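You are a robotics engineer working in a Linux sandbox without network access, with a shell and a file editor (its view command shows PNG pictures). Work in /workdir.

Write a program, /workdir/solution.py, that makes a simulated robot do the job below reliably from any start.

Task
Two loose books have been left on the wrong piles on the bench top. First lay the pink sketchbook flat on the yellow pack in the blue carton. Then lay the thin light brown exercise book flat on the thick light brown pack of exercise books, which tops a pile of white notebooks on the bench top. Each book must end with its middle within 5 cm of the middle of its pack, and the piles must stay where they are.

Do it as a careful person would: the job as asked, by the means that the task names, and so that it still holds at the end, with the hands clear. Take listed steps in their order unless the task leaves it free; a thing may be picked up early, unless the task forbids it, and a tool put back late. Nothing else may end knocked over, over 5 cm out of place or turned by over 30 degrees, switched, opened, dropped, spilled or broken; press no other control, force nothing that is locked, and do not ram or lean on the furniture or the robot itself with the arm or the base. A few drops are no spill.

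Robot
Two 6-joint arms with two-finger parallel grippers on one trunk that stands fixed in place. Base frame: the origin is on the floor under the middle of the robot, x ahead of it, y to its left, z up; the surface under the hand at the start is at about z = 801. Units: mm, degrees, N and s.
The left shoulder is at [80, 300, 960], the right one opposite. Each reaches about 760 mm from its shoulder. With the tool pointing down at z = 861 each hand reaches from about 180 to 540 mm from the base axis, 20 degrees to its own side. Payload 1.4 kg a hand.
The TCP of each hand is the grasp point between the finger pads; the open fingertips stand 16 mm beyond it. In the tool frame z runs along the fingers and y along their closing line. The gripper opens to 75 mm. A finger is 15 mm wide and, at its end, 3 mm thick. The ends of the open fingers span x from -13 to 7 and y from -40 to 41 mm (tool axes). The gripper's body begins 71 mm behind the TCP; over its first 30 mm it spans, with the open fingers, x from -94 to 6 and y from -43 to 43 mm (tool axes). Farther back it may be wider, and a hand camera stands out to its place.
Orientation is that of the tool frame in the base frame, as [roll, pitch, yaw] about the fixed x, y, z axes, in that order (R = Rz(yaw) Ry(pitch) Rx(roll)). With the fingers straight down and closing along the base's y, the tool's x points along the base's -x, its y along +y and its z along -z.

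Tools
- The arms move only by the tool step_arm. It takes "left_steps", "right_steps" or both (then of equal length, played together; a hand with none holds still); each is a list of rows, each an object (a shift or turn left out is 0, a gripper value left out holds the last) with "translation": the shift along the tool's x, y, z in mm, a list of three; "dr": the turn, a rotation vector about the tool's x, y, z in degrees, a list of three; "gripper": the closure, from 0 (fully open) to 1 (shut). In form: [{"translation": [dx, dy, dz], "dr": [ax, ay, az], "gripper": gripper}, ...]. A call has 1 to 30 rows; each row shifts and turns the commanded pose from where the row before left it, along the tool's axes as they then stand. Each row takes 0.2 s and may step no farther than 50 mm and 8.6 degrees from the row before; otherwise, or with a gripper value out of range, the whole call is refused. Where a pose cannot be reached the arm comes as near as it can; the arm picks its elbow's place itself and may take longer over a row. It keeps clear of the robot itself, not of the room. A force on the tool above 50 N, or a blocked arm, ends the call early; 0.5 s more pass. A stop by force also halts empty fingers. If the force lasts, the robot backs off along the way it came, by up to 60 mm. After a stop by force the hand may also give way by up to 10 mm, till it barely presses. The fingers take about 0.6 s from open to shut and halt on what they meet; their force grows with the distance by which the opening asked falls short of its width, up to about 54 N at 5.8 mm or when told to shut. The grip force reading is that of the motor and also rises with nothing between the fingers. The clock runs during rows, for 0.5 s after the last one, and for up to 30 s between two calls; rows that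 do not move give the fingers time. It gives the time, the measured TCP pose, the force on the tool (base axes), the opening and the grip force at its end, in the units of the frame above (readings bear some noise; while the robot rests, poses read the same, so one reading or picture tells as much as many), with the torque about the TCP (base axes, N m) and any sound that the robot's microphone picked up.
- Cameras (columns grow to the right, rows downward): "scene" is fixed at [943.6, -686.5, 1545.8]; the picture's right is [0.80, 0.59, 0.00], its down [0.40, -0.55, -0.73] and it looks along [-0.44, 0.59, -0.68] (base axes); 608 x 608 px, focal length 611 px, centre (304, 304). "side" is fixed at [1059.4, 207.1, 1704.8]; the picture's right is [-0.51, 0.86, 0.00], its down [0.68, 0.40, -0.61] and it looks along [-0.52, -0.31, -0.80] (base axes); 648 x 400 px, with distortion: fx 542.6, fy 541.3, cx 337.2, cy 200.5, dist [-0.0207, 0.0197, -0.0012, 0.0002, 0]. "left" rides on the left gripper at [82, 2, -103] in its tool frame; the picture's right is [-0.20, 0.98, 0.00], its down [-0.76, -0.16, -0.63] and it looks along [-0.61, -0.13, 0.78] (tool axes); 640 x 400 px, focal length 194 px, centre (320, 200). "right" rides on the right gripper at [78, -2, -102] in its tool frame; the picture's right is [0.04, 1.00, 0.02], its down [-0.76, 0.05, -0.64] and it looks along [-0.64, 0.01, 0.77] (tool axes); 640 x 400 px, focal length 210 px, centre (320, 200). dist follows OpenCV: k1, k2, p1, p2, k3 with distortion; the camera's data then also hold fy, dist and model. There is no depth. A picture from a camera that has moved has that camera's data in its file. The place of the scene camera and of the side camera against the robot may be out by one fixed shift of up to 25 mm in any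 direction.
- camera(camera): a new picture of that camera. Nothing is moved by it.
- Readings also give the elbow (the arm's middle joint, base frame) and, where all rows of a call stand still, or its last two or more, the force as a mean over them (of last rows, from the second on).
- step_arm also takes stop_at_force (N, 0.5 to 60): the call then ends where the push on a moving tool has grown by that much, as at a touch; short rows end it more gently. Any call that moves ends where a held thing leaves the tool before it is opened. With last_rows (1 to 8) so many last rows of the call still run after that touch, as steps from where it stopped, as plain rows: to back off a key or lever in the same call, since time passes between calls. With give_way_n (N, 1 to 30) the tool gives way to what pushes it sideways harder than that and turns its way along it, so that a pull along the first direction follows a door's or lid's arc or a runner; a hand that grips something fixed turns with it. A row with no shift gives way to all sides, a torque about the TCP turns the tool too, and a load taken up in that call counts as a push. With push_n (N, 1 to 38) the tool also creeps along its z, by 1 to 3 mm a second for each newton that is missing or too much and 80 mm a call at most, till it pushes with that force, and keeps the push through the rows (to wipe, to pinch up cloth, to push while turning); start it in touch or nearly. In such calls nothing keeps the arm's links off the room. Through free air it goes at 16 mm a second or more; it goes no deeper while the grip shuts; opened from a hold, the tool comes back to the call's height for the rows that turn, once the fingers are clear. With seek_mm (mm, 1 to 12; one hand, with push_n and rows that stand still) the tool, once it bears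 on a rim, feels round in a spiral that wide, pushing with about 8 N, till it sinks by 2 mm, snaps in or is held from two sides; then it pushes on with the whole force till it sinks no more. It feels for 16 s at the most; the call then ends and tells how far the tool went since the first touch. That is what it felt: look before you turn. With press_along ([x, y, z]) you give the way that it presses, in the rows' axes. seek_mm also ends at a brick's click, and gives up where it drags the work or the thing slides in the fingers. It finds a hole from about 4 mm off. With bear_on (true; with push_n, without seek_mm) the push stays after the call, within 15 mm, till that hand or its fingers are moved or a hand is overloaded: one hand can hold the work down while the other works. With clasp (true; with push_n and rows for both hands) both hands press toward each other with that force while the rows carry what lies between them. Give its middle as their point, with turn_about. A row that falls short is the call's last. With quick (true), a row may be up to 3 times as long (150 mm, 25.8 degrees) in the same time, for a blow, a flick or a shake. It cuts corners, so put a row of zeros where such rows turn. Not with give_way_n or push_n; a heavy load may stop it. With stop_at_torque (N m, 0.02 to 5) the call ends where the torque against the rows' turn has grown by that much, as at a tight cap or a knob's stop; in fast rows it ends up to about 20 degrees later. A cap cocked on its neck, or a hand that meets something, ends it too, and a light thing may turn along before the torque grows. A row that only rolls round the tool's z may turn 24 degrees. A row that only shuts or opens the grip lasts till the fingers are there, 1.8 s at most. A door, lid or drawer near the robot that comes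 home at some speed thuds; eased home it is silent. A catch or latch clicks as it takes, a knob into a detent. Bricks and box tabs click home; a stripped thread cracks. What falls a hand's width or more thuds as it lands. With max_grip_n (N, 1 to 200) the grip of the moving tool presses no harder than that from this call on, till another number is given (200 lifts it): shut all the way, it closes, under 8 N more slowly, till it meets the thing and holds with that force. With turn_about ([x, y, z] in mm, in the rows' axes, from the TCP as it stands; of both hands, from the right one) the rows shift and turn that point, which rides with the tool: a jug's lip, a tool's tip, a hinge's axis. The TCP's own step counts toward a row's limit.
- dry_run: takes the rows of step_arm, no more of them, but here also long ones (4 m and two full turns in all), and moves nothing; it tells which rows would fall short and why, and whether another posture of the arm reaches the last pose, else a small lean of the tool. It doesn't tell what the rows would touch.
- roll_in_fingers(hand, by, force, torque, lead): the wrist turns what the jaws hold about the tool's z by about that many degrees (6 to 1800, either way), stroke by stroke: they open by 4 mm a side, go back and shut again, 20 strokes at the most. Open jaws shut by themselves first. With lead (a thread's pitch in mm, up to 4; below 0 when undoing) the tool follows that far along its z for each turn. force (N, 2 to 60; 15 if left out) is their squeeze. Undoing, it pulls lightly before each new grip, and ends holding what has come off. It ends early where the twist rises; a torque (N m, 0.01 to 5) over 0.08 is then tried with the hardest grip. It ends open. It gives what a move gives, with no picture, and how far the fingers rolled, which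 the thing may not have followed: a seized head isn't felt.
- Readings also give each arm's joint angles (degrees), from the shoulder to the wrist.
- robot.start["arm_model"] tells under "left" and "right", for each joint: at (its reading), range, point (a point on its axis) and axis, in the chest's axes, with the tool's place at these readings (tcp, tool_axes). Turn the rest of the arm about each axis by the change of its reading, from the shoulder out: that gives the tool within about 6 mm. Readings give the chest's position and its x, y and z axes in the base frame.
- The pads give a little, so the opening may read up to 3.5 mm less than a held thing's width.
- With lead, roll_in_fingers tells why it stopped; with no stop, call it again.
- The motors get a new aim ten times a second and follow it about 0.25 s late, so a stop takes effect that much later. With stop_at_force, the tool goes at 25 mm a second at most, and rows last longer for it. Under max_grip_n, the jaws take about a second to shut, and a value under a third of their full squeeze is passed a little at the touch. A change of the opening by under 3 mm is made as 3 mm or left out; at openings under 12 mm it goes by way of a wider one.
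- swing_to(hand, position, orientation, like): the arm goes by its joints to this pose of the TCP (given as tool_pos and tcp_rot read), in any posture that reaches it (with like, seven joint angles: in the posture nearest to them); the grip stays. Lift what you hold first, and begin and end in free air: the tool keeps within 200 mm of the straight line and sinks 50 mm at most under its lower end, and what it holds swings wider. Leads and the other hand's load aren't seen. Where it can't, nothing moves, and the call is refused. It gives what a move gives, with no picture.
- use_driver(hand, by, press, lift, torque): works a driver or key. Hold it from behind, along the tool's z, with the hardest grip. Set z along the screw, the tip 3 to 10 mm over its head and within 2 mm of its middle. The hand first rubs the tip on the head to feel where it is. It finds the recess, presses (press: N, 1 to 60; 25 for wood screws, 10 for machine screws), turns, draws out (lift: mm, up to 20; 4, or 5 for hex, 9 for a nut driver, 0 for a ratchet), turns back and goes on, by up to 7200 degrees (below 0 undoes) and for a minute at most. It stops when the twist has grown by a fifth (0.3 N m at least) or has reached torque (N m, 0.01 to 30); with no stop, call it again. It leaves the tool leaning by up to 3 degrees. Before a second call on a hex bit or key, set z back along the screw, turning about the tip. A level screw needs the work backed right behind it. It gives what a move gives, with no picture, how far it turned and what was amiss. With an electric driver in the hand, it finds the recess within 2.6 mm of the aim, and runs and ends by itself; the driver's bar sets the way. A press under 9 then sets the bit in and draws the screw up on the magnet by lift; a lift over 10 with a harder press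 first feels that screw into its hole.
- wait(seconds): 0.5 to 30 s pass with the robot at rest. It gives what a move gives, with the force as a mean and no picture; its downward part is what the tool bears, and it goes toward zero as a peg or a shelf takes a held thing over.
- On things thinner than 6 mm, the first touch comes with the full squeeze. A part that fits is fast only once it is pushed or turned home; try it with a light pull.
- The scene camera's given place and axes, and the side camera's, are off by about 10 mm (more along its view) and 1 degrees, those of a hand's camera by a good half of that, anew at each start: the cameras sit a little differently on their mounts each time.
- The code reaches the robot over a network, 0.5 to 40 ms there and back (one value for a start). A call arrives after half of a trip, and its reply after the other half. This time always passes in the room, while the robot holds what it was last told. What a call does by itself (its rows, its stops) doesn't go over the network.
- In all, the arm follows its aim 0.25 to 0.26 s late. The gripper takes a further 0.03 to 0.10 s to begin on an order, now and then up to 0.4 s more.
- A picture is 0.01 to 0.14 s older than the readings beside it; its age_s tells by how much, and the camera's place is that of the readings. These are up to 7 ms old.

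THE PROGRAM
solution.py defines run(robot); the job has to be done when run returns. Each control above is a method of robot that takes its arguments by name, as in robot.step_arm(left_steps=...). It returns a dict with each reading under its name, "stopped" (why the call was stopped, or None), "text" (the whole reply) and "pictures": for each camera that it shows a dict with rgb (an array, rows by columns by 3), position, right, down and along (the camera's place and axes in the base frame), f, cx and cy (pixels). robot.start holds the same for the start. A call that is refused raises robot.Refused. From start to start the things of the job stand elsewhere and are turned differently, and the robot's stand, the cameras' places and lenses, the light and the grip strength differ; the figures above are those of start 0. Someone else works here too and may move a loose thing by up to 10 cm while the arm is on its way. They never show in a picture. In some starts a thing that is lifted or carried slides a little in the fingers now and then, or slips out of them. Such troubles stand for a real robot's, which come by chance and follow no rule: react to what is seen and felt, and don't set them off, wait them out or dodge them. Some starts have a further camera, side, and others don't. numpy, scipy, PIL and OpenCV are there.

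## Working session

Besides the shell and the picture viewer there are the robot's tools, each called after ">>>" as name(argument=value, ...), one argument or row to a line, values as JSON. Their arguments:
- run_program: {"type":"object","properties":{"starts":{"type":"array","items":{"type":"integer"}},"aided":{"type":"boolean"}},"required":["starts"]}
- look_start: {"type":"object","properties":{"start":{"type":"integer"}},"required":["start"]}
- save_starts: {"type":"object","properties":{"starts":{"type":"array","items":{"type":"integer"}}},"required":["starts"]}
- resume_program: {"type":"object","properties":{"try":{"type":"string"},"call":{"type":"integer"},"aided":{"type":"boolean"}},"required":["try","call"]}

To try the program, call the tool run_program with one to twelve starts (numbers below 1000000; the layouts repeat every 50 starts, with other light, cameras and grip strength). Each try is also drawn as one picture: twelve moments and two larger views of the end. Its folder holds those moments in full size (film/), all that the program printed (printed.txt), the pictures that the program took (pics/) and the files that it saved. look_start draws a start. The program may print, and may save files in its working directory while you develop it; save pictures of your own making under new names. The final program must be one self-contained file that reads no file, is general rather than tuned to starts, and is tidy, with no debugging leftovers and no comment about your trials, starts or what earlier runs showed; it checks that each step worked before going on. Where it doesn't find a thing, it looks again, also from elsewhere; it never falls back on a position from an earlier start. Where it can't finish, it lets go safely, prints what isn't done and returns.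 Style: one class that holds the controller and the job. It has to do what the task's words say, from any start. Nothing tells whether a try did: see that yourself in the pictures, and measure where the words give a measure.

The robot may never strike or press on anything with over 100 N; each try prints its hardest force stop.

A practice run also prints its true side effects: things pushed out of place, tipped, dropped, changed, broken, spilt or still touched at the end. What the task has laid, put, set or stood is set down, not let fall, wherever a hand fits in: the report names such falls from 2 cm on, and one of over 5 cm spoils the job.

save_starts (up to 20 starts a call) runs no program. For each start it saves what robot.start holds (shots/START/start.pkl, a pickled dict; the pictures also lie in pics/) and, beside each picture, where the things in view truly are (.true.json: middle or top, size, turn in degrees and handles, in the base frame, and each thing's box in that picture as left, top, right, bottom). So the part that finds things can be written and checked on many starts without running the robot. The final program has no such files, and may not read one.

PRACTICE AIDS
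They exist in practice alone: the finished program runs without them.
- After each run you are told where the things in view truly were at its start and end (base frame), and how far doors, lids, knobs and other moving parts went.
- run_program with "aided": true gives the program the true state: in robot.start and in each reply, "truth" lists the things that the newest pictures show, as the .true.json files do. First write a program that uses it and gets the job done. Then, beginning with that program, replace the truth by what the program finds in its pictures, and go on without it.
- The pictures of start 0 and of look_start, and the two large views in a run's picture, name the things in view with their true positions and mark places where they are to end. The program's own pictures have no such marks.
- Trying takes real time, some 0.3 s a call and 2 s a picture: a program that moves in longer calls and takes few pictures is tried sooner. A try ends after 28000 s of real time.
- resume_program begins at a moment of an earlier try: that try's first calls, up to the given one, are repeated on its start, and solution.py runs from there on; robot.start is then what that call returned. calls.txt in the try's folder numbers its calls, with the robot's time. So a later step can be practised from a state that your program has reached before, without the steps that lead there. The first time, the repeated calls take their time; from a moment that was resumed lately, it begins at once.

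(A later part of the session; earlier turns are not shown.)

>>> run_program(
  starts=[258,273,321,267],
  aided=true,
)

```text
start 258: the program ran to its end; ended at 95 s after 67 calls; force stops 0; side effects: none; picture: runs/025_start258/film.png
truly, at the start (base frame, mm): sketchbook middle [663.0, -34.0, 910.0], turned -179.0 degrees; small notebook pack of five middle [539.0, 196.0, 928.0], turned -84.0 degrees; exercise book middle [637.0, -339.0, 898.0], turned -88.0 degrees; exercise book pack of six middle [673.0, -78.0, 885.0], turned -179.0 degrees; small notebook pack of five middle [539.0, 196.0, 894.0], turned -86.0 degrees; small notebook pack of five middle [542.0, 196.0, 856.0], turned -85.0 degrees; small notebook pack of five middle [542.0, 204.0, 818.0], turned 93.0 degrees; display carton middle [556.0, 204.0, 847.0], turned -88.0 degrees; small notebook pack of five middle [682.0, -338.0, 880.0], turned -88.0 degrees; notebook pack of five middle [702.0, -337.0, 848.0], turned -88.0 degrees; notebook pack of five middle [702.0, -337.0, 813.0], turned -88.0 degrees; bench basket pull handle middle [627.0, 401.0, 1021.0], turned to -0.0 degrees (shut 0.0, open 140.0); notebook pack of five middle [694.0, -57.0, 848.0], turned 2.0 degrees; notebook pack of five middle [694.0, -57.0, 813.0], turned 2.0 degrees; rubber stamp middle [638.0, -608.0, 834.0], turned -70.0 degrees; bench basket front left wheel middle [736.0, 256.0, 826.0], turned to 0.0 degrees (shut 0.0, open 360.0)
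truly, at the end (base frame, mm): sketchbook middle [531.0, 190.0, 947.0], turned 162.0 degrees; small notebook pack of five middle [539.0, 196.0, 928.0], turned -84.0 degrees; exercise book middle [669.0, -76.0, 908.0], turned -87.0 degrees; exercise book pack of six middle [673.0, -78.0, 885.0], turned -179.0 degrees
truly, parts that move: bench basket pull handle turns from 0 (shut) to 140 (open) degrees: -0 at the start, -0 to -0 on the way, -0 at the end; bench basket front left wheel turns from 0 (shut) to 360 (open) degrees: 0 at the start, 0 to 0 on the way, 0 at the end; bench basket front handle turns from 0 (shut) to 92 (open) degrees: -0 at the start, -0 to -0 on the way, -0 at the end; bench basket front right wheel turns from 0 (shut) to 360 (open) degrees: 0 at the start, 0 to 0 on the way, 0 at the end; scanner power switch turns from -9 (shut) to 9 (open) degrees: 9 at the start, 9 to 9 on the way, 9 at the end
pinch:sk lay:sk pinch:ex lay:ex [7, 4]

start 273: the program ran to its end; ended at 134 s after 93 calls; force stops 0; side effects: none; picture: runs/025_start273/film.png
truly, at the start (base frame, mm): sketchbook middle [705.0, 59.0, 919.0], turned 92.0 degrees; small notebook pack of five middle [607.0, 306.0, 937.0], turned -97.0 degrees; exercise book middle [632.0, -235.0, 907.0], turned -93.0 degrees; exercise book pack of six middle [660.0, 49.0, 894.0], turned 92.0 degrees; small notebook pack of five middle [677.0, -238.0, 889.0], turned -93.0 degrees; display carton middle [597.0, 312.0, 858.0], turned -93.0 degrees; small notebook pack of five middle [601.0, 313.0, 827.0], turned 79.0 degrees; small notebook pack of five middle [607.0, 306.0, 903.0], turned -99.0 degrees; small notebook pack of five middle [610.0, 305.0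, 865.0], turned -98.0 degrees; notebook pack of five middle [697.0, -239.0, 857.0], turned -93.0 degrees; notebook pack of five middle [697.0, -239.0, 822.0], turned -93.0 degrees; rubber stamp middle [613.0, -563.0, 843.0], turned -146.0 degrees; marker pen middle [738.0, -471.0, 814.0], turned -55.0 degrees
truly, at the end (base frame, mm): sketchbook middle [599.0, 296.0, 957.0], turned 126.0 degrees; small notebook pack of five middle [607.0, 306.0, 937.0], turned -97.0 degrees; exercise book middle [667.0, 36.0, 917.0], turned -40.0 degrees; exercise book pack of six middle [660.0, 49.0, 894.0], turned 92.0 degrees
truly, parts that move: bench basket pull handle turns from 0 (shut) to 140 (open) degrees: -0 at the start, -0 to -0 on the way, -0 at the end; bench basket front left wheel turns from 0 (shut) to 360 (open) degrees: 0 at the start, 0 to 0 on the way, 0 at the end; bench basket front handle turns from 0 (shut) to 92 (open) degrees: -0 at the start, -0 to -0 on the way, -0 at the end
push:sk pinch:sk lay:sk pinch:ex lay:ex [11, 14]

start 321: the program ran to its end; ended at 131 s after 91 calls; force stops 0; side effects: none; picture: runs/025_start321/film.png
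truly, at the start (base frame, mm): sketchbook middle [656.0, -24.0, 920.0], turned 102.0 degrees; small notebook pack of five middle [549.0, 210.0, 938.0], turned -91.0 degrees; exercise book middle [603.0, -331.0, 908.0], turned -91.0 degrees; exercise book pack of six middle [614.0, -42.0, 895.0], turned 102.0 degrees; small notebook pack of five middle [648.0, -332.0, 890.0], turned -91.0 degrees; small notebook pack of five middle [540.0, 217.0, 828.0], turned 94.0 degrees; small notebook pack of five middle [549.0, 210.0, 904.0], turned -93.0 degrees; small notebook pack of five middle [552.0, 209.0, 866.0], turned -92.0 degrees; display carton middle [551.0, 216.0, 856.0], turned -91.0 degrees; notebook pack of five middle [668.0, -332.0, 858.0], turned -91.0 degrees; notebook pack of five middle [668.0, -332.0, 823.0], turned -91.0 degrees; bench basket pull handle middle [633.0, 409.0, 1031.0], turned to -0.0 degrees (shut 0.0, open 140.0); notebook pack of five middle [676.0, -44.0, 858.0], turned -1.0 degrees; notebook pack of five middle [676.0, -44.0, 823.0], turned -1.0 degrees; rubber stamp middle [669.0, -623.0, 844.0], turned -44.0 degrees; bench basket front left wheel middle [734.0, 258.0, 836.0], turned to 0.0 degrees (shut 0.0, open 360.0)
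truly, at the end (base frame, mm): sketchbook middle [543.0, 200.0, 957.0], turned 121.0 degrees; small notebook pack of five middle [549.0, 210.0, 938.0], turned -91.0 degrees; exercise book middle [598.0, -40.0, 918.0], turned -48.0 degrees; exercise book pack of six middle [614.0, -42.0, 895.0], turned 102.0 degrees
truly, parts that move: bench basket pull handle turns from 0 (shut) to 140 (open) degrees: -0 at the start, -0 to -0 on the way, -0 at the end; bench basket front left wheel turns from 0 (shut) to 360 (open) degrees: 0 at the start, 0 to 0 on the way, 0 at the end; bench basket front handle turns from 0 (shut) to 92 (open) degrees: -0 at the start, -0 to -0 on the way, -0 at the end
push:sk pinch:sk lay:sk pinch:ex lay:ex [9, 16]

start 267: the program ran to its end; ended at 95 s after 66 calls; force stops 0; side effects: none; picture: runs/025_start267/film.png
truly, at the start (base frame, mm): sketchbook middle [646.0, 3.0, 917.0], turned 14.0 degrees; small notebook pack of five middle [546.0, 300.0, 935.0], turned -96.0 degrees; exercise book middle [606.0, -245.0, 905.0], turned -90.0 degrees; exercise book pack of six middle [627.0, 45.0, 893.0], turned 14.0 degrees; small notebook pack of five middle [546.0, 300.0, 901.0], turned -97.0 degrees; display carton middle [543.0, 300.0, 854.0], turned -90.0 degrees; small notebook pack of five middle [549.0, 300.0, 863.0], turned -96.0 degrees; small notebook pack of five middle [548.0, 305.0, 825.0], turned 84.0 degrees; small notebook pack of five middle [651.0, -245.0, 888.0], turned -90.0 degrees; notebook pack of five middle [671.0, -245.0, 855.0], turned -90.0 degrees; notebook pack of five middle [671.0, -245.0, 820.0], turned -90.0 degrees; rubber stamp middle [620.0, -497.0, 842.0], turned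 -112.0 degrees; bench basket pull handle middle [621.0, 495.0, 1028.0], turned to -0.0 degrees (shut 0.0, open 140.0); notebook pack of five middle [672.0, 43.0, 855.0], turned 5.0 degrees; notebook pack of five middle [669.0, 47.0, 820.0], turned 4.0 degrees
truly, at the end (base frame, mm): sketchbook middle [542.0, 306.0, 955.0], turned 28.0 degrees; small notebook pack of five middle [546.0, 300.0, 935.0], turned -96.0 degrees; exercise book middle [628.0, 51.0, 915.0], turned -79.0 degrees; exercise book pack of six middle [630.0, 47.0, 893.0], turned 15.0 degrees; small notebook pack of five middle [546.0, 300.0, 901.0], turned -97.0 degrees; small notebook pack of five middle [549.0, 300.0, 863.0], turned -96.0 degrees; bench basket pull handle middle [621.0, 495.0, 1028.0], turned to -0.0 degrees (shut 0.0, open 140.0)
truly, parts that move: bench basket pull handle turns from 0 (shut) to 140 (open) degrees: -0 at the start, -0 to -0 on the way, -0 at the end; bench basket front handle turns from 0 (shut) to 92 (open) degrees: -0 at the start, -0 to -0 on the way, -0 at the end
pinch:sk lay:sk pinch:ex lay:ex [6, 3]
```

```bash
cd /workdir/dev && cat build.sh && wc -l p*.py && awk 'length>120 {print FILENAME": "FNR": "length}' p*.py
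```

```text
#!/bin/bash
cd /workdir/dev
cat p1_head.py <(echo) p2_see.py p3_move.py p4_plan.py p5_job.py > ../solution.py
if [ "$1" != final ]; then echo "NOSIDE=${NOSIDE:-0};MODE='$MODE'" >> ../solution.py; cat harness.py >> ../solution.py; fi
python3 -m py_compile ../solution.py && wc -l ../solution.py
  340 p1_head.py
  343 p2_see.py
   88 p3_move.py
  208 p4_plan.py
  188 p5_job.py
  142 proto.py
 1309 total
p1_head.py: 75: 122
p2_see.py: 83: 124
p2_see.py: 198: 121
p2_see.py: 228: 122
proto.py: 9: 122
proto.py: 16: 148
proto.py: 17: 141
proto.py: 21: 121
proto.py: 30: 287
proto.py: 42: 133
proto.py: 118: 124
proto.py: 128: 149
```

```bash
cd /workdir/dev && cat p1_head.py p2_see.py
```

```text
"""Lay two loose books on their packs.

The books and packs are tracked as rectangles whose edges are fitted in all cameras, together with the errors of
the cameras' places. A book is pinched by its faces where it stands out over its pile; if the hands cannot get at
such a place, it is first pushed along by its edge. It is then carried over, set down far edge first, and checked.
"""
import contextlib
import itertools
import math
from types import SimpleNamespace

import cv2
import numpy as np
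from scipy.spatial.transform import Rotation

UP = np.array([0.0, 0.0, 1.0])
HANDS = {"left": 1, "right": -1}

# Things: colour, rough size (width, length, thickness) and rough height of the top over the bench, in mm.
THINGS = {
    "sketchbook": SimpleNamespace(colour="pink", size=(150.0, 200.0, 9.0), height=119.0),
    "exercise book": SimpleNamespace(colour="brown", size=(181.0, 186.0, 6.0), height=106.0),
    "yellow pack": SimpleNamespace(colour="yellow", size=(150.0, 210.0, 30.0), height=148.0),
    "blue pack": SimpleNamespace(colour="blue", size=(150.0, 210.0, 30.0), height=100.0),
    "brown pack": SimpleNamespace(colour="brown", size=(150.0, 210.0, 40.0), height=110.0),
}
GOALS = {"sketchbook": "yellow pack", "exercise book": "brown pack"}
COVERED_BY = {"brown pack": "sketchbook", "blue pack": "exercise book"}
PACKS = [name for name in THINGS if name not in GOALS]
SAG = {"sketchbook": 0.04, "exercise book": 0.3}  # slope of a book that is held 100 mm from its middle
BASKET_HANDLE = np.array([75.0, 90.0, 0.0])  # about where it hangs, from the middle of the yellow pack
ROUGH_BENCH_Z = 801.0
STRAY_HEIGHTS = range(10, 161, 15)  # over the bench, where a lost book is looked for
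BENCH_AREA = np.array([[200.0, -700.0], [1000.0, 700.0]])

# Ranges of hue (degrees) and saturation in the plane (log R/G, log B/G), taken against the room's grey.
COLOURS = {
    "pink": (-15, 55, 0.085, 0.33),
    "brown": (-71, -42, 0.22, 0.8),
    "yellow": (-97, -71, 0.33, 1.3),
    "blue": (95, 150, 0.14, 0.7),
}

# The estimate holds for each thing x, y, z, yaw, two tilts, width and length, and for each camera a shift and a turn.
SLOTS = {name: np.arange(8) + 8 * k for k, name in enumerate(THINGS)}
SLOTS.update({name: np.arange(6) + 8 * len(THINGS) + 6 * k for k, name in enumerate(["scene", "side", *HANDS])})
FIXED_CAMERA_DOUBT = (18.0, 18.0, 18.0, 1.0, 1.0, 1.0)
HAND_DOUBT = (6.0, 6.0, 6.0, 3.0, 3.0, 3.0)
LAID_DOUBT = (15.0, 15.0, 10.0, 8.0, 5.0, 5.0)
FLAT_DOUBT = (1.0, 0.2, 0.2)  # of the height and tilts of a book against the pack on which it lies
CORNERS = np.array([[1, -1], [1, 1], [-1, 1], [-1, -1]]) / 2
FACE_POINTS = np.array(list(itertools.product(np.linspace(-0.5, 0.5, 21), repeat=2)))

# Arm. Joints: swing, shoulder, elbow, wrist pitch, wrist yaw, roll.
SWING_AXIS = np.array([60.0, 300.0])
SHOULDER_OUT, SHOULDER_Z = 20.0, 960.0
UPPER_ARM, FOREARM, FOREARM_BEND = 264.0, 252.3, 13.75
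WRIST_LINK = 74.0
WRIST_TO_TCP = np.array([44.0, 0.0, 166.0])
JOINT_LOW = np.array([-100.0, -88.0, 24.0, -88.0, -88.0, -118.0])
JOINT_HIGH = np.array([100.0, 118.0, 175.0, 88.0, 88.0, 118.0])
JOINT_STIFFNESS = np.array([80.0, 80.0, 80.0, 10.0, 10.0, 10.0])  # N m per radian
JOINT_FRICTION = np.array([0.15, 0.7, 0.7, 0.4, 0.3, 0.3])  # degrees by which a joint trails its aim
LEVEL_TOOL = np.array([[0.0, 0.0, 1.0], [0.0, 1.0, 0.0], [-1.0, 0.0, 0.0]])
TUCKED = (-40.0, 110.0, 70.0, 0.0, 0.0)  # postures, without the swing
SURVEYING = (10.0, 55.0, 80.0, 0.0, 0.0)
PARKING_SWING = 50.0  # outward, out of the way of the other arm

# Gripper, in tool axes.
FULL_GAP = 75.0
FINGERTIP = np.array([-3.0, 0.0, 16.0])
FINGERTIP_CORNER = np.array([5.0, 0.0, 16.0])
OPEN_FINGER_OUTLINE = np.array([[-35, 37.5, -28], [-13, 37.5, 4], [4, 37.5, 15.5], [5, 41, 16], [5, 46.2, -11],
                                [5, 59.8, -44]])
# Sections of the fingers, the body and the camera: z, least x, greatest x, and the half height when the fingers are shut.
HAND_PARTS = [
    [(16, -11, 5, 3.5), (-4, -18, 6, 7), (-20, -32, 8, 13), (-38, -56, 10, 21), (-52, -92, 10, 26), (-65, -94, 10, 26)],
    [(-68, -100, 12, 45), (-95, -100, 12, 45), (-115, -82, -6, 38), (-170, -88, 0, 46), (-215, -90, 0, 48)],
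    [(-90, 65, 105, 27), (-115, 55, 112, 27), (-140, 20, 108, 27)],
]
HAND_POINTS = np.array([(x, side * y, z) for part in HAND_PARTS for front, rear in zip(part, part[1:])
                        for z, least, greatest, y in np.linspace(front, rear, 3)
                        for x in np.linspace(least, greatest, 2 + int(greatest - least) // 25) for side in (1, -1)])

# Handling, in mm, degrees and N.
BITE = 24.0  # how far the fingertips go in from a book's edge
PINCH_GAP = 72.0
GENTLE_SLOPE = 12.0
CARRY_HEIGHT = 25.0
BOOK_WEIGHT, PACK_WEIGHT = 1.7, 6.0
LEAST_ROOM = 3.0  # between the hand and anything that it should not touch
FINGER_ROOM = 14.0  # between the lower finger and the pack, as a book is set down
BOOK_ROOM = 28.0  # wished for between a laid book and anything higher
ROOM_FOR_EXERCISE_BOOK = 160.0  # wished for between the laid sketchbook and the middle of the brown pack
PUSH_SPANS, PUSH_RUN_UP = (42.0, 64.0), 13.0
PUSH_PRESS, PUSH_FORCE = 3.0, 2.0
TIPPING_LOAD = 14.0  # a pack may stand out over the front of its pile: the load stays within this of its middle
WELL_CENTRED, CENTRED = 42.0, 48.0
WELL_SEEN = 0.3  # share of an outline
EASY_GRASP = 70.0  # cost below which no push is considered


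def turn(axis, degrees):
    c, s = math.cos(math.radians(degrees)), math.sin(math.radians(degrees))
    if axis == "y":
        return np.array([[c, 0.0, s], [0.0, 1.0, 0.0], [-s, 0.0, c]])
    return np.array([[c, -s, 0.0], [s, c, 0.0], [0.0, 0.0, 1.0]])


def spin(vector):
    """Matrix of a rotation vector in degrees."""
    return cv2.Rodrigues(np.radians(np.asarray(vector, float)))[0]


def spin_between(axes, other):
    """Rotation vector in degrees, in the first frame, that leads to the second."""
    return Rotation.from_matrix(axes.T @ other).as_rotvec(degrees=True)


def towards(degrees):
    return turn("z", degrees)[:, 0]


def bearing(vector):
    return math.degrees(math.atan2(vector[1], vector[0]))


def slope_of(direction):
    """Degrees by which a direction points below level."""
    return bearing((math.hypot(*direction[:2]), -direction[2]))


def wrap(degrees, period=360.0):
    return (degrees + period / 2) % period - period / 2


def level(vector):
    return vector * (1.0, 1.0, 0.0)


def length(vectors):
    return np.linalg.norm(vectors, axis=-1)


def grid(*ranges):
    return np.stack(np.meshgrid(*ranges, indexing="ij"), axis=-1).reshape(-1, len(ranges)).astype(float)


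def tool_axes(heading, pitch, roll):
    """Tool pointing along `heading`, `pitch` below level; with a roll of +-90 the fingers close up and down."""
    return turn("z", heading) @ turn("y", pitch) @ LEVEL_TOOL @ turn("z", roll)


def tip_pose(tip, axes, gap=0.0):
    """Pose of the TCP that puts the lower fingertip at `tip` when the fingers are `gap` apart."""
    return tip - axes @ FINGERTIP + axes[:, 1] * math.copysign(gap / 2, axes[2, 1]), axes


def fingertip(pose):
    return pose[0] + pose[1] @ FINGERTIP


def hand_points(pose, gap):
    """Points on the outside of the fingers, the gripper's body and the camera."""
    spread = np.sign(HAND_POINTS) * (0, gap / 2, 0) * (HAND_POINTS[:, 2:] >= HAND_PARTS[0][-1][0])
    return pose[0] + (HAND_POINTS + spread) @ pose[1].T


def shifted(pose, shift):
    return pose[0] + shift, pose[1]


def straight_path(start, end, step, turn_step):
    """Poses that lead from one pose to another in steps of at most so many mm and degrees."""
    shift, rotation = end[0] - start[0], spin_between(start[1], end[1])
    count = math.ceil(max(1, length(shift) / step, length(rotation) / turn_step))
    return [(start[0] + share * shift, start[1] @ spin(share * rotation)) for share in np.arange(1, count + 1) / count]


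def arm_base(hand):
    return np.array([SWING_AXIS[0], SWING_AXIS[1] * HANDS[hand], SHOULDER_Z])


def arm_pose(hand, joints):
    """Pose of the TCP at these joint angles."""
    swing, shoulder, elbow, pitch, yaw, roll = joints
    slopes = np.array([shoulder, shoulder + elbow - FOREARM_BEND, shoulder + elbow + pitch]) - 90
    links = np.array([UPPER_ARM, FOREARM, WRIST_LINK])
    wrist = (SHOULDER_OUT + links @ np.cos(np.radians(slopes)), 0.0, -links @ np.sin(np.radians(slopes)))
    axes = turn("z", swing) @ turn("y", slopes[2]) @ turn("z", yaw) @ LEVEL_TOOL @ turn("z", roll)
    return arm_base(hand) + turn("z", swing) @ wrist + axes @ WRIST_TO_TCP, axes


def arm_joints(hand, pose):
    """Joint angles for a pose of the TCP, elbow up; beyond reach the elbow stays at its limit."""
    position, axes = pose
    wrist = position - axes @ WRIST_TO_TCP - arm_base(hand)
    swing = bearing(wrist)
    local = turn("z", -swing) @ axes
    yaw = math.degrees(math.atan2(local[1, 2], math.hypot(local[0, 2], local[2, 2])))
    slope = math.degrees(math.atan2(-local[2, 2], local[0, 2]))
    roll = bearing((turn("y", slope) @ turn("z", yaw) @ LEVEL_TOOL).T @ local[:, 0])
    out = math.hypot(wrist[0], wrist[1]) - SHOULDER_OUT - WRIST_LINK * math.cos(math.radians(slope))
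    up = wrist[2] + WRIST_LINK * math.sin(math.radians(slope))
    cosine = (out ** 2 + up ** 2 - UPPER_ARM ** 2 - FOREARM ** 2) / (2 * UPPER_ARM * FOREARM)
    bend = max(math.acos(max(-1.0, min(1.0, cosine))), math.radians(JOINT_LOW[2] - FOREARM_BEND))
    shoulder = bearing((up, out)) - bearing((UPPER_ARM + FOREARM * math.cos(bend), FOREARM * math.sin(bend)))
    elbow = math.degrees(bend) + FOREARM_BEND
    return np.array([swing, shoulder, elbow, slope + 90 - shoulder - elbow, yaw, roll])


def joint_margin(hand, *poses):
    """Degrees left to the nearest joint limit over these poses."""
    joints = np.array([arm_joints(hand, pose) for pose in poses])
    return min((joints - JOINT_LOW).min(), (JOINT_HIGH - joints).min())


def raised(hand, joints):
    """These joint angles with the shoulder turned back so that the hand comes up by about a hand's width."""
    reach = length(arm_pose(hand, joints)[0] - arm_base(hand))
    return joints - np.array([0, math.degrees(110 / reach), 0, 0, 0, 0])


def joint_give(hand, joints, force):
    """How far beyond `joints` the soft motors must aim for the fingertips to exert `force`."""
    levers = np.array([fingertip(arm_pose(hand, joints + step)) - fingertip(arm_pose(hand, joints - step))
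                       for step in np.eye(6) / 2]) / math.radians(1) / 1000
    return np.degrees(levers @ force / JOINT_STIFFNESS)


def sample(image, pixels):
    """Values of the image at these pixel places; zero outside it."""
    flat = np.clip(pixels - 0.5, -10, 5000).astype(np.float32).reshape(len(pixels), -1, 2)
    return cv2.remap(image, flat, None, cv2.INTER_LINEAR).reshape(pixels.shape[:-1] + image.shape[2:])


def to_pixels(view, points):
    """Pixel places of points given in a camera's axes; those behind it land far outside the picture."""
    depth = points[..., 2:]
    return np.where(depth > 15, view.centre + view.focal * points[..., :2] / np.maximum(depth, 15), -1e4)


def in_picture(view, pixels, margin=3):
    return ((pixels > margin) & (pixels < np.array(view.light.shape[::-1]) - margin)).all(axis=-1)


def rim_points(count):
    """Points round the unit square, and the outward normal at each."""
    shares = (np.arange(count)[:, None] + 1) / (count + 1)
    sides = list(zip(CORNERS, np.roll(CORNERS, -1, axis=0)))
    return np.vstack([a + shares * (b - a) for a, b in sides]), np.repeat([a + b for a, b in sides], count, axis=0)


def on_face(box, spots):
    """Base-frame places of points given in mm on a box's top face."""
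    return box.top + spots @ box.axes[:, :2].T


def beyond_rim(box, points):
    """How far points lie outside a box's outline seen from above; negative inside."""
    excess = np.abs((points - box.top) @ turn("z", box.yaw)[:, :2]) - box.size / 2
    x, y = excess[..., 0], excess[..., 1]
    return np.where((x > 0) & (y > 0), np.sqrt(x * x + y * y), np.maximum(x, y))


def placed(box, top, yaw):
    return SimpleNamespace(top=top, yaw=yaw, axes=turn("z", yaw), size=box.size, thickness=box.thickness)


def pushed(box, point, shift):
    """Where a box comes to lie when a finger takes this point of it along by `shift`."""
    lever = level(point - box.top)
    degrees = math.degrees(np.cross(lever, shift)[2] / (lever @ lever + box.size @ box.size / 6))
    return placed(box, box.top + lever + shift - turn("z", degrees) @ lever, box.yaw + degrees)


def cheapest(options):
    return min((each for each in options if each and each.cost < np.inf), key=lambda each: each.cost, default=None)


def tightness_cost(room):
    return 0.4 * np.maximum(12 - room, 0) ** 2


def offset_cost(offset):
    return 0.3 * offset + 1.5 * np.maximum(offset - 26, 0)


def ways_out(box, points, clear):
    """For each side of a box, the shift that way that takes all the points `clear` mm outside its outline."""
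    shifts = []
    for quarter in range(4):
        outward, aside, _ = turn("z", box.yaw + 90 * quarter).T
        depth, width = np.roll(box.size, quarter) / 2 + clear
        in_line = np.abs((points - box.top) @ aside) < width
        shifts.append(np.max(in_line * (depth - (points - box.top) @ outward), axis=-1, initial=0)[..., None] * outward)
    return np.stack(shifts, axis=-2)


def undercut(pitch):
    """How far below a book the lower fingertip goes in or out."""
    return max(13.0, 3 + BITE * math.tan(math.radians(pitch)))


def points_below_book(heading, pitch, roll):
    """The points of the open hand that can meet a book's pack, taken from the lower fingertip."""
    points = hand_points(tip_pose(np.zeros(3), tool_axes(heading, pitch, roll), PINCH_GAP), PINCH_GAP)
    return points[points[:, 2] < undercut(pitch) + 4]


def droop(book, spots):
    """How a book that is pinched at these spots sags along its own two axes."""
    return -SAG[book] * spots / 100 * (length(spots)[..., None] / 100) ** 3


def downhill(grasp, pitch):
    """How a held book falls away along its own two axes."""
    return towards(grasp.angle)[:2] * math.sin(math.radians(pitch)) + grasp.droop


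def pinch_poses(grasp, box, pack, pitch):
    """The poses by which a grasp takes a book from the place `box` on a pack or, in reverse, leaves it there.

    The fingers point down, so the pinched edge rises as they shut, while the far part stays on the pack. Steep
    fingers level off meanwhile, or the book would slide away from them."""
    tip, ahead, up = on_face(box, grasp.spot), box.axes @ towards(grasp.angle), box.axes[:, 2]
    slope = min(pitch, GENTLE_SLOPE + (pitch - GENTLE_SLOPE) / 3)
    face = FACE_POINTS * box.size
    rises = (face - grasp.spot) @ downhill(grasp, slope)
    rise = rises[beyond_rim(pack, on_face(box, face)) < max(beyond_rim(pack, box.top) + 1, 0)].max()
    advance = rise * math.radians(slope) / 2 + BITE / math.cos(math.radians(pitch)) - BITE
< truncated lines 332-423 >
...ivot=pivot, axes=axes, focal=focal,
                               centre=np.array([picture["cx"], picture["cy"]]))

    def calibrate_mount(self, hand, views):
        """Find where the hand's camera truly sits from the outline of the open fingers; the last view is current."""
        last, (position, axes) = views[-1], self.read_pose(hand)
        points, normals = [], []
        for side in (1, -1):
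            outline = (position + (OPEN_FINGER_OUTLINE * (1, side, 1)) @ axes.T - last.position) @ last.axes
            pixels = to_pixels(last, outline)
            for k, (dx, dy) in enumerate(np.diff(pixels, axis=0)):
                for share in np.linspace(0.1, 0.9, 6):
                    points.append(outline[k] + share * (outline[k + 1] - outline[k]))
                    normals.append(side * np.array([dy, -dx]) / math.hypot(dx, dy))
        best = np.zeros(3)
        for step, reach in ((1.5, 2.5), (0.3, 1.5)):
            steps = np.arange(-9, 10) * step
            shifts = best + grid(steps, steps, 1.8 * steps)
            pixels, across = to_pixels(last, np.array(points) - shifts[:, None]), reach * np.array(normals)
            contrast = sum(np.tanh(2 * np.log((sample(view.light, pixels + across) + 8)
                                              / (sample(view.light, pixels - across) + 8))) for view in views)
            best = shifts[contrast.mean(axis=1).argmax()]
        self.arms[hand].mount = best
        last.position = last.position + last.axes @ best

    def in_camera(self, view, points, estimate=None):
        error = (self.estimate if estimate is None else estimate)[SLOTS[view.camera]]
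        return ((points - view.pivot - error[:3]) @ spin(error[3:]) + view.pivot - view.position) @ view.axes

    def project(self, view, points, estimate=None):
        return to_pixels(view, self.in_camera(view, points, estimate))

    def face_mask(self, view, name):
        """Pixels with the thing's colour and the brightness of its top, which leaves out its darker sides."""
        if name not in view.faces:
            mask = view.masks[THINGS[name].colour]
            region = mask
            if name in self.seen:
                box = self.box(name)
                spots = grid(np.linspace(-0.5, 0.5, 25), np.linspace(-0.5, 0.5, 25)) * box.size
                pixels = self.project(view, on_face(box, spots))
                columns, rows = pixels[in_picture(view, pixels)].astype(int).T
                hits = mask[rows, columns]
                if hits.sum() > 25:
                    region = rows[hits], columns[hits]
            floor = 0.74 * np.percentile(view.light[region], 70) if mask.any() else 0
            view.faces[name] = (mask & (view.light > floor)).astype(np.float32)
        return view.faces[name]

    def align(self, view):
        """Turn a camera roughly so that the known things fall on their colours."""
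        spots, normals = rim_points(10)
        rims = []
        for name in self.seen:
            box = self.box(name)
            rings = [self.in_camera(view, on_face(box, spots * box.size + offset * normals)) for offset in (-10, 10)]
            rims.append((cv2.blur(self.face_mask(view, name), (5, 5)), rings))
        best, widest = np.zeros(3), 10.0 if view.camera in HANDS else 4.5
        for reach in (widest, widest / 5):
            steps = np.linspace(-reach, reach, 15)
            spins = best + grid(steps, steps, 0.7 * steps[1::3])
            matrices = Rotation.from_rotvec(spins, degrees=True).as_matrix()
            score = -2 * (length(spins) / widest) ** 2
            for mask, rings in rims:
                inner, outer = (to_pixels(view, ring @ matrices) for ring in rings)
                score += ((sample(mask, inner) - sample(mask, outer)) * in_picture(view, outer)).sum(axis=1)
            best = spins[score.argmax()]
        slots = SLOTS[view.camera]
        before = spin(self.estimate[slots[3:]])
        after = before @ spin(view.axes @ best)
        self.estimate[slots[:3]] += (before - after) @ (view.position - view.pivot)
        self.estimate[slots[3:]] = spin_between(np.eye(3), after)
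        self.aligned.add(view.camera)
        view.faces.clear()

    def behind(self, view, points, names):
        """Which of the points lie in line with one of these things, as the camera sees them."""
        error = self.estimate[SLOTS[view.camera]]
        eye = view.pivot + error[:3] + spin(error[3:]) @ (view.position - view.pivot)
        hidden = np.zeros(points.shape[:-1], bool)
        for box in map(self.box, names):
            source, rays = (eye - box.top) @ box.axes, (points - eye) @ box.axes
            for depth in (0, box.thickness):
                hits = source[:2] - rays[..., :2] * (source[2] + depth) / rays[..., 2:]
                hidden |= (np.abs(hits) < box.size / 2 + 5).all(axis=-1)
        return hidden

    def search(self, name, views, origin, normal, reach):
        """The place in a plane where the thing's outline fits its colour best, and the fit (0 to 1) there and at
        the place known so far."""
        cell, thing = 4.0, THINGS[name]
        low, high = np.clip([origin[:2] - reach, origin[:2] + reach], *BENCH_AREA)
        flat = np.dstack(np.meshgrid(*(np.arange(a, b + cell, cell) + cell / 2 for a, b in zip(low, high))))

        def height(places):
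            return origin[2] - (places - origin[:2]) @ normal[:2] / normal[2]

        points = np.dstack([flat, height(flat)])
        others = [other for other in self.seen if other != name]
        screens = [other for other in others if other in GOALS or THINGS[other].colour == thing.colour]
        faces, weights, unsure = [], [], np.ones(flat.shape[:2], np.float32)
        for view in views:
            pixels = self.project(view, points)
            hidden = self.behind(view, points, screens) | ~in_picture(view, pixels)
            faces.append(sample(self.face_mask(view, name), pixels) * ~hidden)
            weights.append(0.01 + sample(view.lit, pixels) * ~hidden)
            unsure *= np.maximum(sample(view.masks[thing.colour].astype(np.float32), pixels), hidden)
        colour = 0.3 * np.max(faces, axis=0) + 0.7 * np.average(faces, axis=0, weights=weights)
        inside = np.maximum(colour, 0.6 * unsure)
        spots, normals = rim_points(12)
        rim = spots * thing.size[:2]
        inner, outer = np.vstack([rim - 6 * normals, 0.6 * rim[::3]]), rim + 6 * normals

        def mean(image, ring, places):
            turned = np.exp(1j * np.radians(places[:, 2:])) * (ring @ (1, 1j))
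            return sample(image, (np.dstack([turned.real, turned.imag]) + places[:, None, :2] - low) / cell).mean(axis=1)

        def fit(places, evidence=0.15):
            return ((mean(inside, inner, places) - 0.6 * mean(colour, outer, places))
                    * (mean(colour, inner, places) >= evidence))

        known = fit(self.estimate[None, SLOTS[name][[0, 1, 3]]], 0.0)[0]
        near = cv2.blur(inside, (31, 31)) * (cv2.blur(colour, (51, 51)) > 0.04)
        for other in others:
            if name in PACKS and other in PACKS:
                near[beyond_rim(self.box(other), points) < 60] = 0
        middles = flat[::3, ::3][near[::3, ::3] >= max(0.75 * near.max(), 0.2)][:800]
        if not len(middles):
            return None, 0.0, known
        places = np.vstack([np.c_[middles, np.full(len(middles), yaw)] for yaw in range(0, 180, 6)])
        steps = np.arange(-6, 7, 2)
        places = (places[np.argsort(-fit(places))[:8], None] + grid(steps, steps, steps / 2)).reshape(-1, 3)
        fits = fit(places)
        best = places[fits.argmax()]
        return np.array([*best[:2], height(best[:2]), best[2]]), fits.max(), known

    def discover(self, name, views):
        """Search for a thing whose place is not known, and tell whether it was found."""
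        thing = THINGS[name]
        middle, reach, heights, tilt = BENCH_AREA.mean(axis=0), 700.0, [thing.height], 0.2
        if name in GOALS and self.aligned:
            heights, tilt = STRAY_HEIGHTS, 10.0
        elif COVERED_BY.get(name) in self.seen and not self.pinched:
            middle, reach = self.box(COVERED_BY[name]).top[:2], 220.0
        origins = [np.r_[middle, self.bench_z() + height] for height in heights]
        place, fit, _ = max((self.search(name, views, origin, UP, reach) for origin in origins), key=lambda each: each[1])
        if fit > 0.5:
            self.assume(name, (*place, 0, 0, *thing.size[:2]), (60, 60, 20, 20, tilt, tilt, 1.5, 1.5))
            self.seen[name] = 0.0
        return fit > 0.5

    def follow(self, name, views):
        """Search round a thing's known place, and tell whether it lies elsewhere."""
        box = self.box(name)
        place, fit, known = self.search(name, views, box.top, box.axes[:, 2], 260.0)
        moved = fit > max(0.55, known + 0.12)
        if moved:
            place[3] = box.yaw + wrap(place[3] - box.yaw, 180 if np.ptp(box.size) > 15 else 90)
            self.assume(name, place, (30, 30, 8, 15))
        return moved

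    def relocate(self, views, names=THINGS):
        """Find things that are not known yet, or that lie elsewhere than thought; tell whether there were any."""
        changes = [self.follow(name, views) if name in self.seen else self.discover(name, views) for name in names]
        for view in views:
            view.faces.clear()
        return any(changes)

    def find_edges(self, view, name, reach):
        """Points of the thing's top edges within `reach` pixels of where they are expected."""
        box, (spots, normals) = self.box(name), rim_points(16)
        rim = spots * box.size
        pixels = self.project(view, on_face(box, rim))
        along = self.project(view, on_face(box, rim + normals[:, ::-1] * (-1, 1))) - pixels
        outward = self.project(view, on_face(box, rim + normals)) - pixels
        across = along[:, ::-1] * (-1, 1) / (length(along)[:, None] + 1e-9)
        across *= np.sign((across * outward).sum(axis=1))[:, None]
        usable = in_picture(view, pixels, 6)
        usable &= ~self.behind(view, on_face(box, rim - 5 * normals), (GOALS.keys() & self.seen) - {name})
        offsets = np.arange(-reach - 6, reach + 6.1, 0.5)
        lines = pixels[:, None] + offsets[:, None] * across[:, None]
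        face = sample(self.face_mask(view, name), lines)
        slope = length(np.gradient(sample(view.rgb, lines), axis=1))
        before, after = np.roll(slope, 1, axis=1), np.roll(slope, -1, axis=1)
        step = np.mean([np.roll(face, k, axis=1) - np.roll(face, -k, axis=1) for k in range(3, 9)], axis=0)
        peaks = (slope >= before) & (slope > after) & (slope > 1.5) & (step > 0.55) & (np.abs(offsets) <= reach)
        merit = np.where(peaks & in_picture(view, lines), 2 + step - 0.3 * np.abs(offsets) / reach, 0)
        rows = np.flatnonzero(usable & merit.any(axis=1))
        at = rows, merit[rows].argmax(axis=1)
        found = offsets[at[1]] + 0.25 * (before[at] - after[at]) / (before[at] + after[at] - 2 * slope[at])
        return SimpleNamespace(view=view, name=name, rows=rows, spots=spots[rows], across=across[rows],
                               pixels=pixels[rows] + found[:, None] * across[rows])

    def edge_misses(self, edges, estimate):
        box = self.box(edges.name, estimate)
        expected = self.project(edges.view, on_face(box, edges.spots * box.size), estimate)
        return ((edges.pixels - expected) * edges.across).sum(axis=1)

    def refine(self, views, prior):
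        """Fit things and cameras to the edges in the views, and return the covariance that results."""
        stiffness = np.linalg.inv(self.covariance)
        nudges = 0.01 * np.eye(len(prior))
        for reach in (14, 10, 7, 5, 4, 3):
            matrix, vector = stiffness.copy(), stiffness @ (prior - self.estimate)
            agreeing = {name: set() for name in self.seen}
            for view, name in itertools.product(views, agreeing):
                edges = self.find_edges(view, name, reach)
                if len(edges.rows) < 4:
                    continue
                slots = np.r_[SLOTS[name], SLOTS[view.camera]]
                misses = self.edge_misses(edges, self.estimate)
                slopes = np.array([misses - self.edge_misses(edges, self.estimate + nudges[k]) for k in slots]) / 0.01
                weighted = slopes * 0.5 / (1 + (misses / (0.4 * reach)) ** 2) ** 2
                matrix[np.ix_(slots, slots)] += weighted @ slopes.T
                vector[slots] += weighted @ misses
                agreeing[name].update(edges.rows[np.abs(misses) < 1.5])
            for book in GOALS:
                unsettled = reach > 5 and self.covariance[SLOTS[book][4], SLOTS[book][4]] > 1
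                pack = book in agreeing and not unsettled and self.pack_under(book)
                if pack:
                    links = (nudges[SLOTS[book][[2, 4, 5]]] - nudges[SLOTS[pack][[2, 4, 5]]]) / 0.01
                    weighted = links.T / np.square(FLAT_DOUBT)
                    matrix += weighted @ links
                    vector += weighted @ ((THINGS[book].size[2], 0, 0) - links @ self.estimate)
            self.estimate += np.linalg.solve(matrix, vector)
        self.seen.update({name: len(rows) / 64 for name, rows in agreeing.items()})
        return np.linalg.inv(matrix)

    def update(self, views):
        """Bring the estimate up to date with these views. `seen` then tells the share of each outline they show."""
        for name in self.seen:
            slots = SLOTS[name][[0, 1, 3]]
            self.covariance[slots, slots] += np.square((8, 8, 4) if name in GOALS else (2, 2, 1))
        for view in views:
            if view.camera in HANDS:
                self.assume(view.camera, np.zeros(6), HAND_DOUBT)
                self.aligned.discard(view.camera)
        cameras = np.concatenate([SLOTS[view.camera] for view in views])
        camera_prior = self.estimate[cameras]
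        trusted = [view for view in views if view.camera in self.aligned]
        if trusted:
            self.relocate(trusted, [book for book in GOALS if book in self.seen])
        for view in views:
            if len(self.seen) < 2:
                self.relocate([view])
        for view in views:
            if view.camera not in self.aligned:
                self.align(view)
        for final in (False, False, True):
            prior = self.estimate.copy()
            prior[cameras] = camera_prior
            covariance = self.refine(views, prior)
            if final or not self.relocate(views):
                break
        self.covariance = covariance

    def look(self, hand):
        """Look with the hand's camera and the fixed ones, and learn where the hand truly is."""
        self.update([self.view(camera) for camera in (*self.fixed_cameras, hand)])
        error, axes = self.estimate[SLOTS[hand]], self.read_pose(hand)[1]
        self.arms[hand].error = error[:3] @ axes, axes.T @ spin(error[3:]) @ axes
```

```bash
cd /workdir/dev && sed -n 318,345p p1_head.py; echo ------; sed -n 1,90p p2_see.py
```

```text
    return towards(grasp.angle)[:2] * math.sin(math.radians(pitch)) + grasp.droop


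def pinch_poses(grasp, box, pack, pitch):
    """The poses by which a grasp takes a book from the place `box` on a pack or, in reverse, leaves it there.

    The fingers point down, so the pinched edge rises as they shut, while the far part stays on the pack. Steep
    fingers level off meanwhile, or the book would slide away from them."""
    tip, ahead, up = on_face(box, grasp.spot), box.axes @ towards(grasp.angle), box.axes[:, 2]
    slope = min(pitch, GENTLE_SLOPE + (pitch - GENTLE_SLOPE) / 3)
    face = FACE_POINTS * box.size
    rises = (face - grasp.spot) @ downhill(grasp, slope)
    rise = rises[beyond_rim(pack, on_face(box, face)) < max(beyond_rim(pack, box.top) + 1, 0)].max()
    advance = rise * math.radians(slope) / 2 + BITE / math.cos(math.radians(pitch)) - BITE
    steep, gentle = (box.axes @ tool_axes(grasp.angle, each, grasp.roll) for each in (pitch, slope))
    inside = tip_pose(tip - up * (box.thickness + undercut(pitch)), steep, PINCH_GAP)
    shut = tip_pose(tip + up * (rise - box.thickness / 2) + advance * ahead, gentle)
    points = hand_points(inside, PINCH_GAP)
    low = points[(points - tip) @ up < 0]
    way = next((way for way in range(42, 90, 8) if beyond_rim(box, low - way * ahead).min() > 13), 90)
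    return SimpleNamespace(look=shifted(inside, 45 * UP - (way + 15) * ahead), front=shifted(inside, -way * ahead),
                           inside=inside, shut=shut, place=(*box.top, box.yaw, *np.degrees(np.cross(UP, up))[:2]),
                           over=shifted(shut, (rises.max() - rise + CARRY_HEIGHT) * UP - 20 * ahead))
------

class BookJob:
    """The controller and the job."""

    def __init__(self, robot):
        self.robot = robot
        self.readings = robot.start
        self.fixed_cameras = [name for name in ("scene", "side") if name in robot.start["pictures"]]
        self.estimate = np.zeros(sum(len(slots) for slots in SLOTS.values()))
        self.covariance = np.eye(len(self.estimate))
        for camera in self.fixed_cameras:
            self.assume(camera, np.zeros(6), FIXED_CAMERA_DOUBT)
        self.aligned = set()
        self.seen = {}
        self.held = self.pinched = None
        self.tried = []
        self.grey = {}
        self.arms = {hand: SimpleNamespace(mount=np.zeros(3), error=(np.zeros(3), np.eye(3)), gap=FULL_GAP)
                     for hand in HANDS}

    # ---- the estimate ----

    def assume(self, name, values, doubt):
        """Set the leading values of a thing or camera and forget what was known of them."""
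        slots = SLOTS[name][:len(values)]
        self.estimate[slots] = values
        self.covariance[slots, :] = 0
        self.covariance[:, slots] = 0
        self.covariance[slots, slots] = np.square(doubt)

    def box(self, name, estimate=None):
        values = (self.estimate if estimate is None else estimate)[SLOTS[name]]
        return SimpleNamespace(top=values[:3], yaw=values[3], size=values[6:], thickness=THINGS[name].size[2],
                               axes=spin((*values[4:6], 0)) @ turn("z", values[3]))

    def bench_z(self):
        return np.median([self.box(name).top[2] - THINGS[name].height for name in PACKS if name in self.seen]
                         or [ROUGH_BENCH_Z])

    def nearest_pack(self, box):
        return min((name for name in PACKS if name in self.seen), default=None,
                   key=lambda name: beyond_rim(self.box(name), box.top))

    def pack_under(self, book):
        """The pack on which the book lies flat, or None."""
        box = self.box(book)
        name = self.nearest_pack(box)
        if not name or book == self.held or slope_of(-box.axes[:, 2]) < 85:
            return None
        pack = self.box(name)
        return name if beyond_rim(pack, box.top) < 0 and abs(box.top[2] - box.thickness - pack.top[2]) < 14 else None

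    # ---- seeing ----

    def read_pose(self, hand):
        return (np.array(self.readings[hand + "_tool_pos"]),
                Rotation.from_euler("xyz", self.readings[hand + "_tcp_rot"], degrees=True).as_matrix())

    def view(self, camera, picture=None):
        """A picture, new unless given, with its camera's place and a mask for each colour."""
        picture = picture or self.robot.camera(camera=camera)["pictures"][camera]
        rgb, focal = picture["rgb"], np.array([picture["f"], picture.get("fy", picture["f"])])
        if "dist" in picture:
            lens = np.array([[focal[0], 0, picture["cx"]], [0, focal[1], picture["cy"]], [0, 0, 1]])
            rgb = cv2.undistort(rgb, lens, np.asarray(picture["dist"], float))
        rgb = rgb.astype(np.float32)
        smooth = cv2.GaussianBlur(rgb, (0, 0), 1.0)
        light = smooth.mean(axis=2)
        chroma = np.log(smooth[..., ::2] + 4) - np.log(smooth[..., 1:2] + 4)
        if camera not in self.grey:
            plain = (light > 0.8 * np.median(light)) & (np.abs(chroma).max(axis=2) < 0.3)
            self.grey[camera] = np.median(chroma[plain], axis=0)
        chroma -= self.grey[camera]
        hue, saturation = np.degrees(np.arctan2(chroma[..., 1], chroma[..., 0])), length(chroma)
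        lit = light > 0.35 * np.percentile(light, 95)
        masks = {colour: lit & (hue > low) & (hue < high) & (saturation > pale) & (saturation < deep)
                 for colour, (low, high, pale, deep) in COLOURS.items()}
        axes = np.array([picture["right"], picture["down"], picture["along"]], float).T
        pivot = position = np.array(picture["position"], float)
        if camera in HANDS:
            pivot, position = self.read_pose(camera)[0], position + axes @ self.arms[camera].mount
        return SimpleNamespace(camera=camera, rgb=cv2.GaussianBlur(rgb, (0, 0), 0.7), light=light, masks=masks,
                               lit=lit.astype(np.float32), faces={}, position=position, pivot=pivot, axes=axes, focal=focal,
                               centre=np.array([picture["cx"], picture["cy"]]))

    def calibrate_mount(self, hand, views):
        """Find where the hand's camera truly sits from the outline of the open fingers; the last view is current."""
        last, (position, axes) = views[-1], self.read_pose(hand)
        points, normals = [], []
        for side in (1, -1):
```

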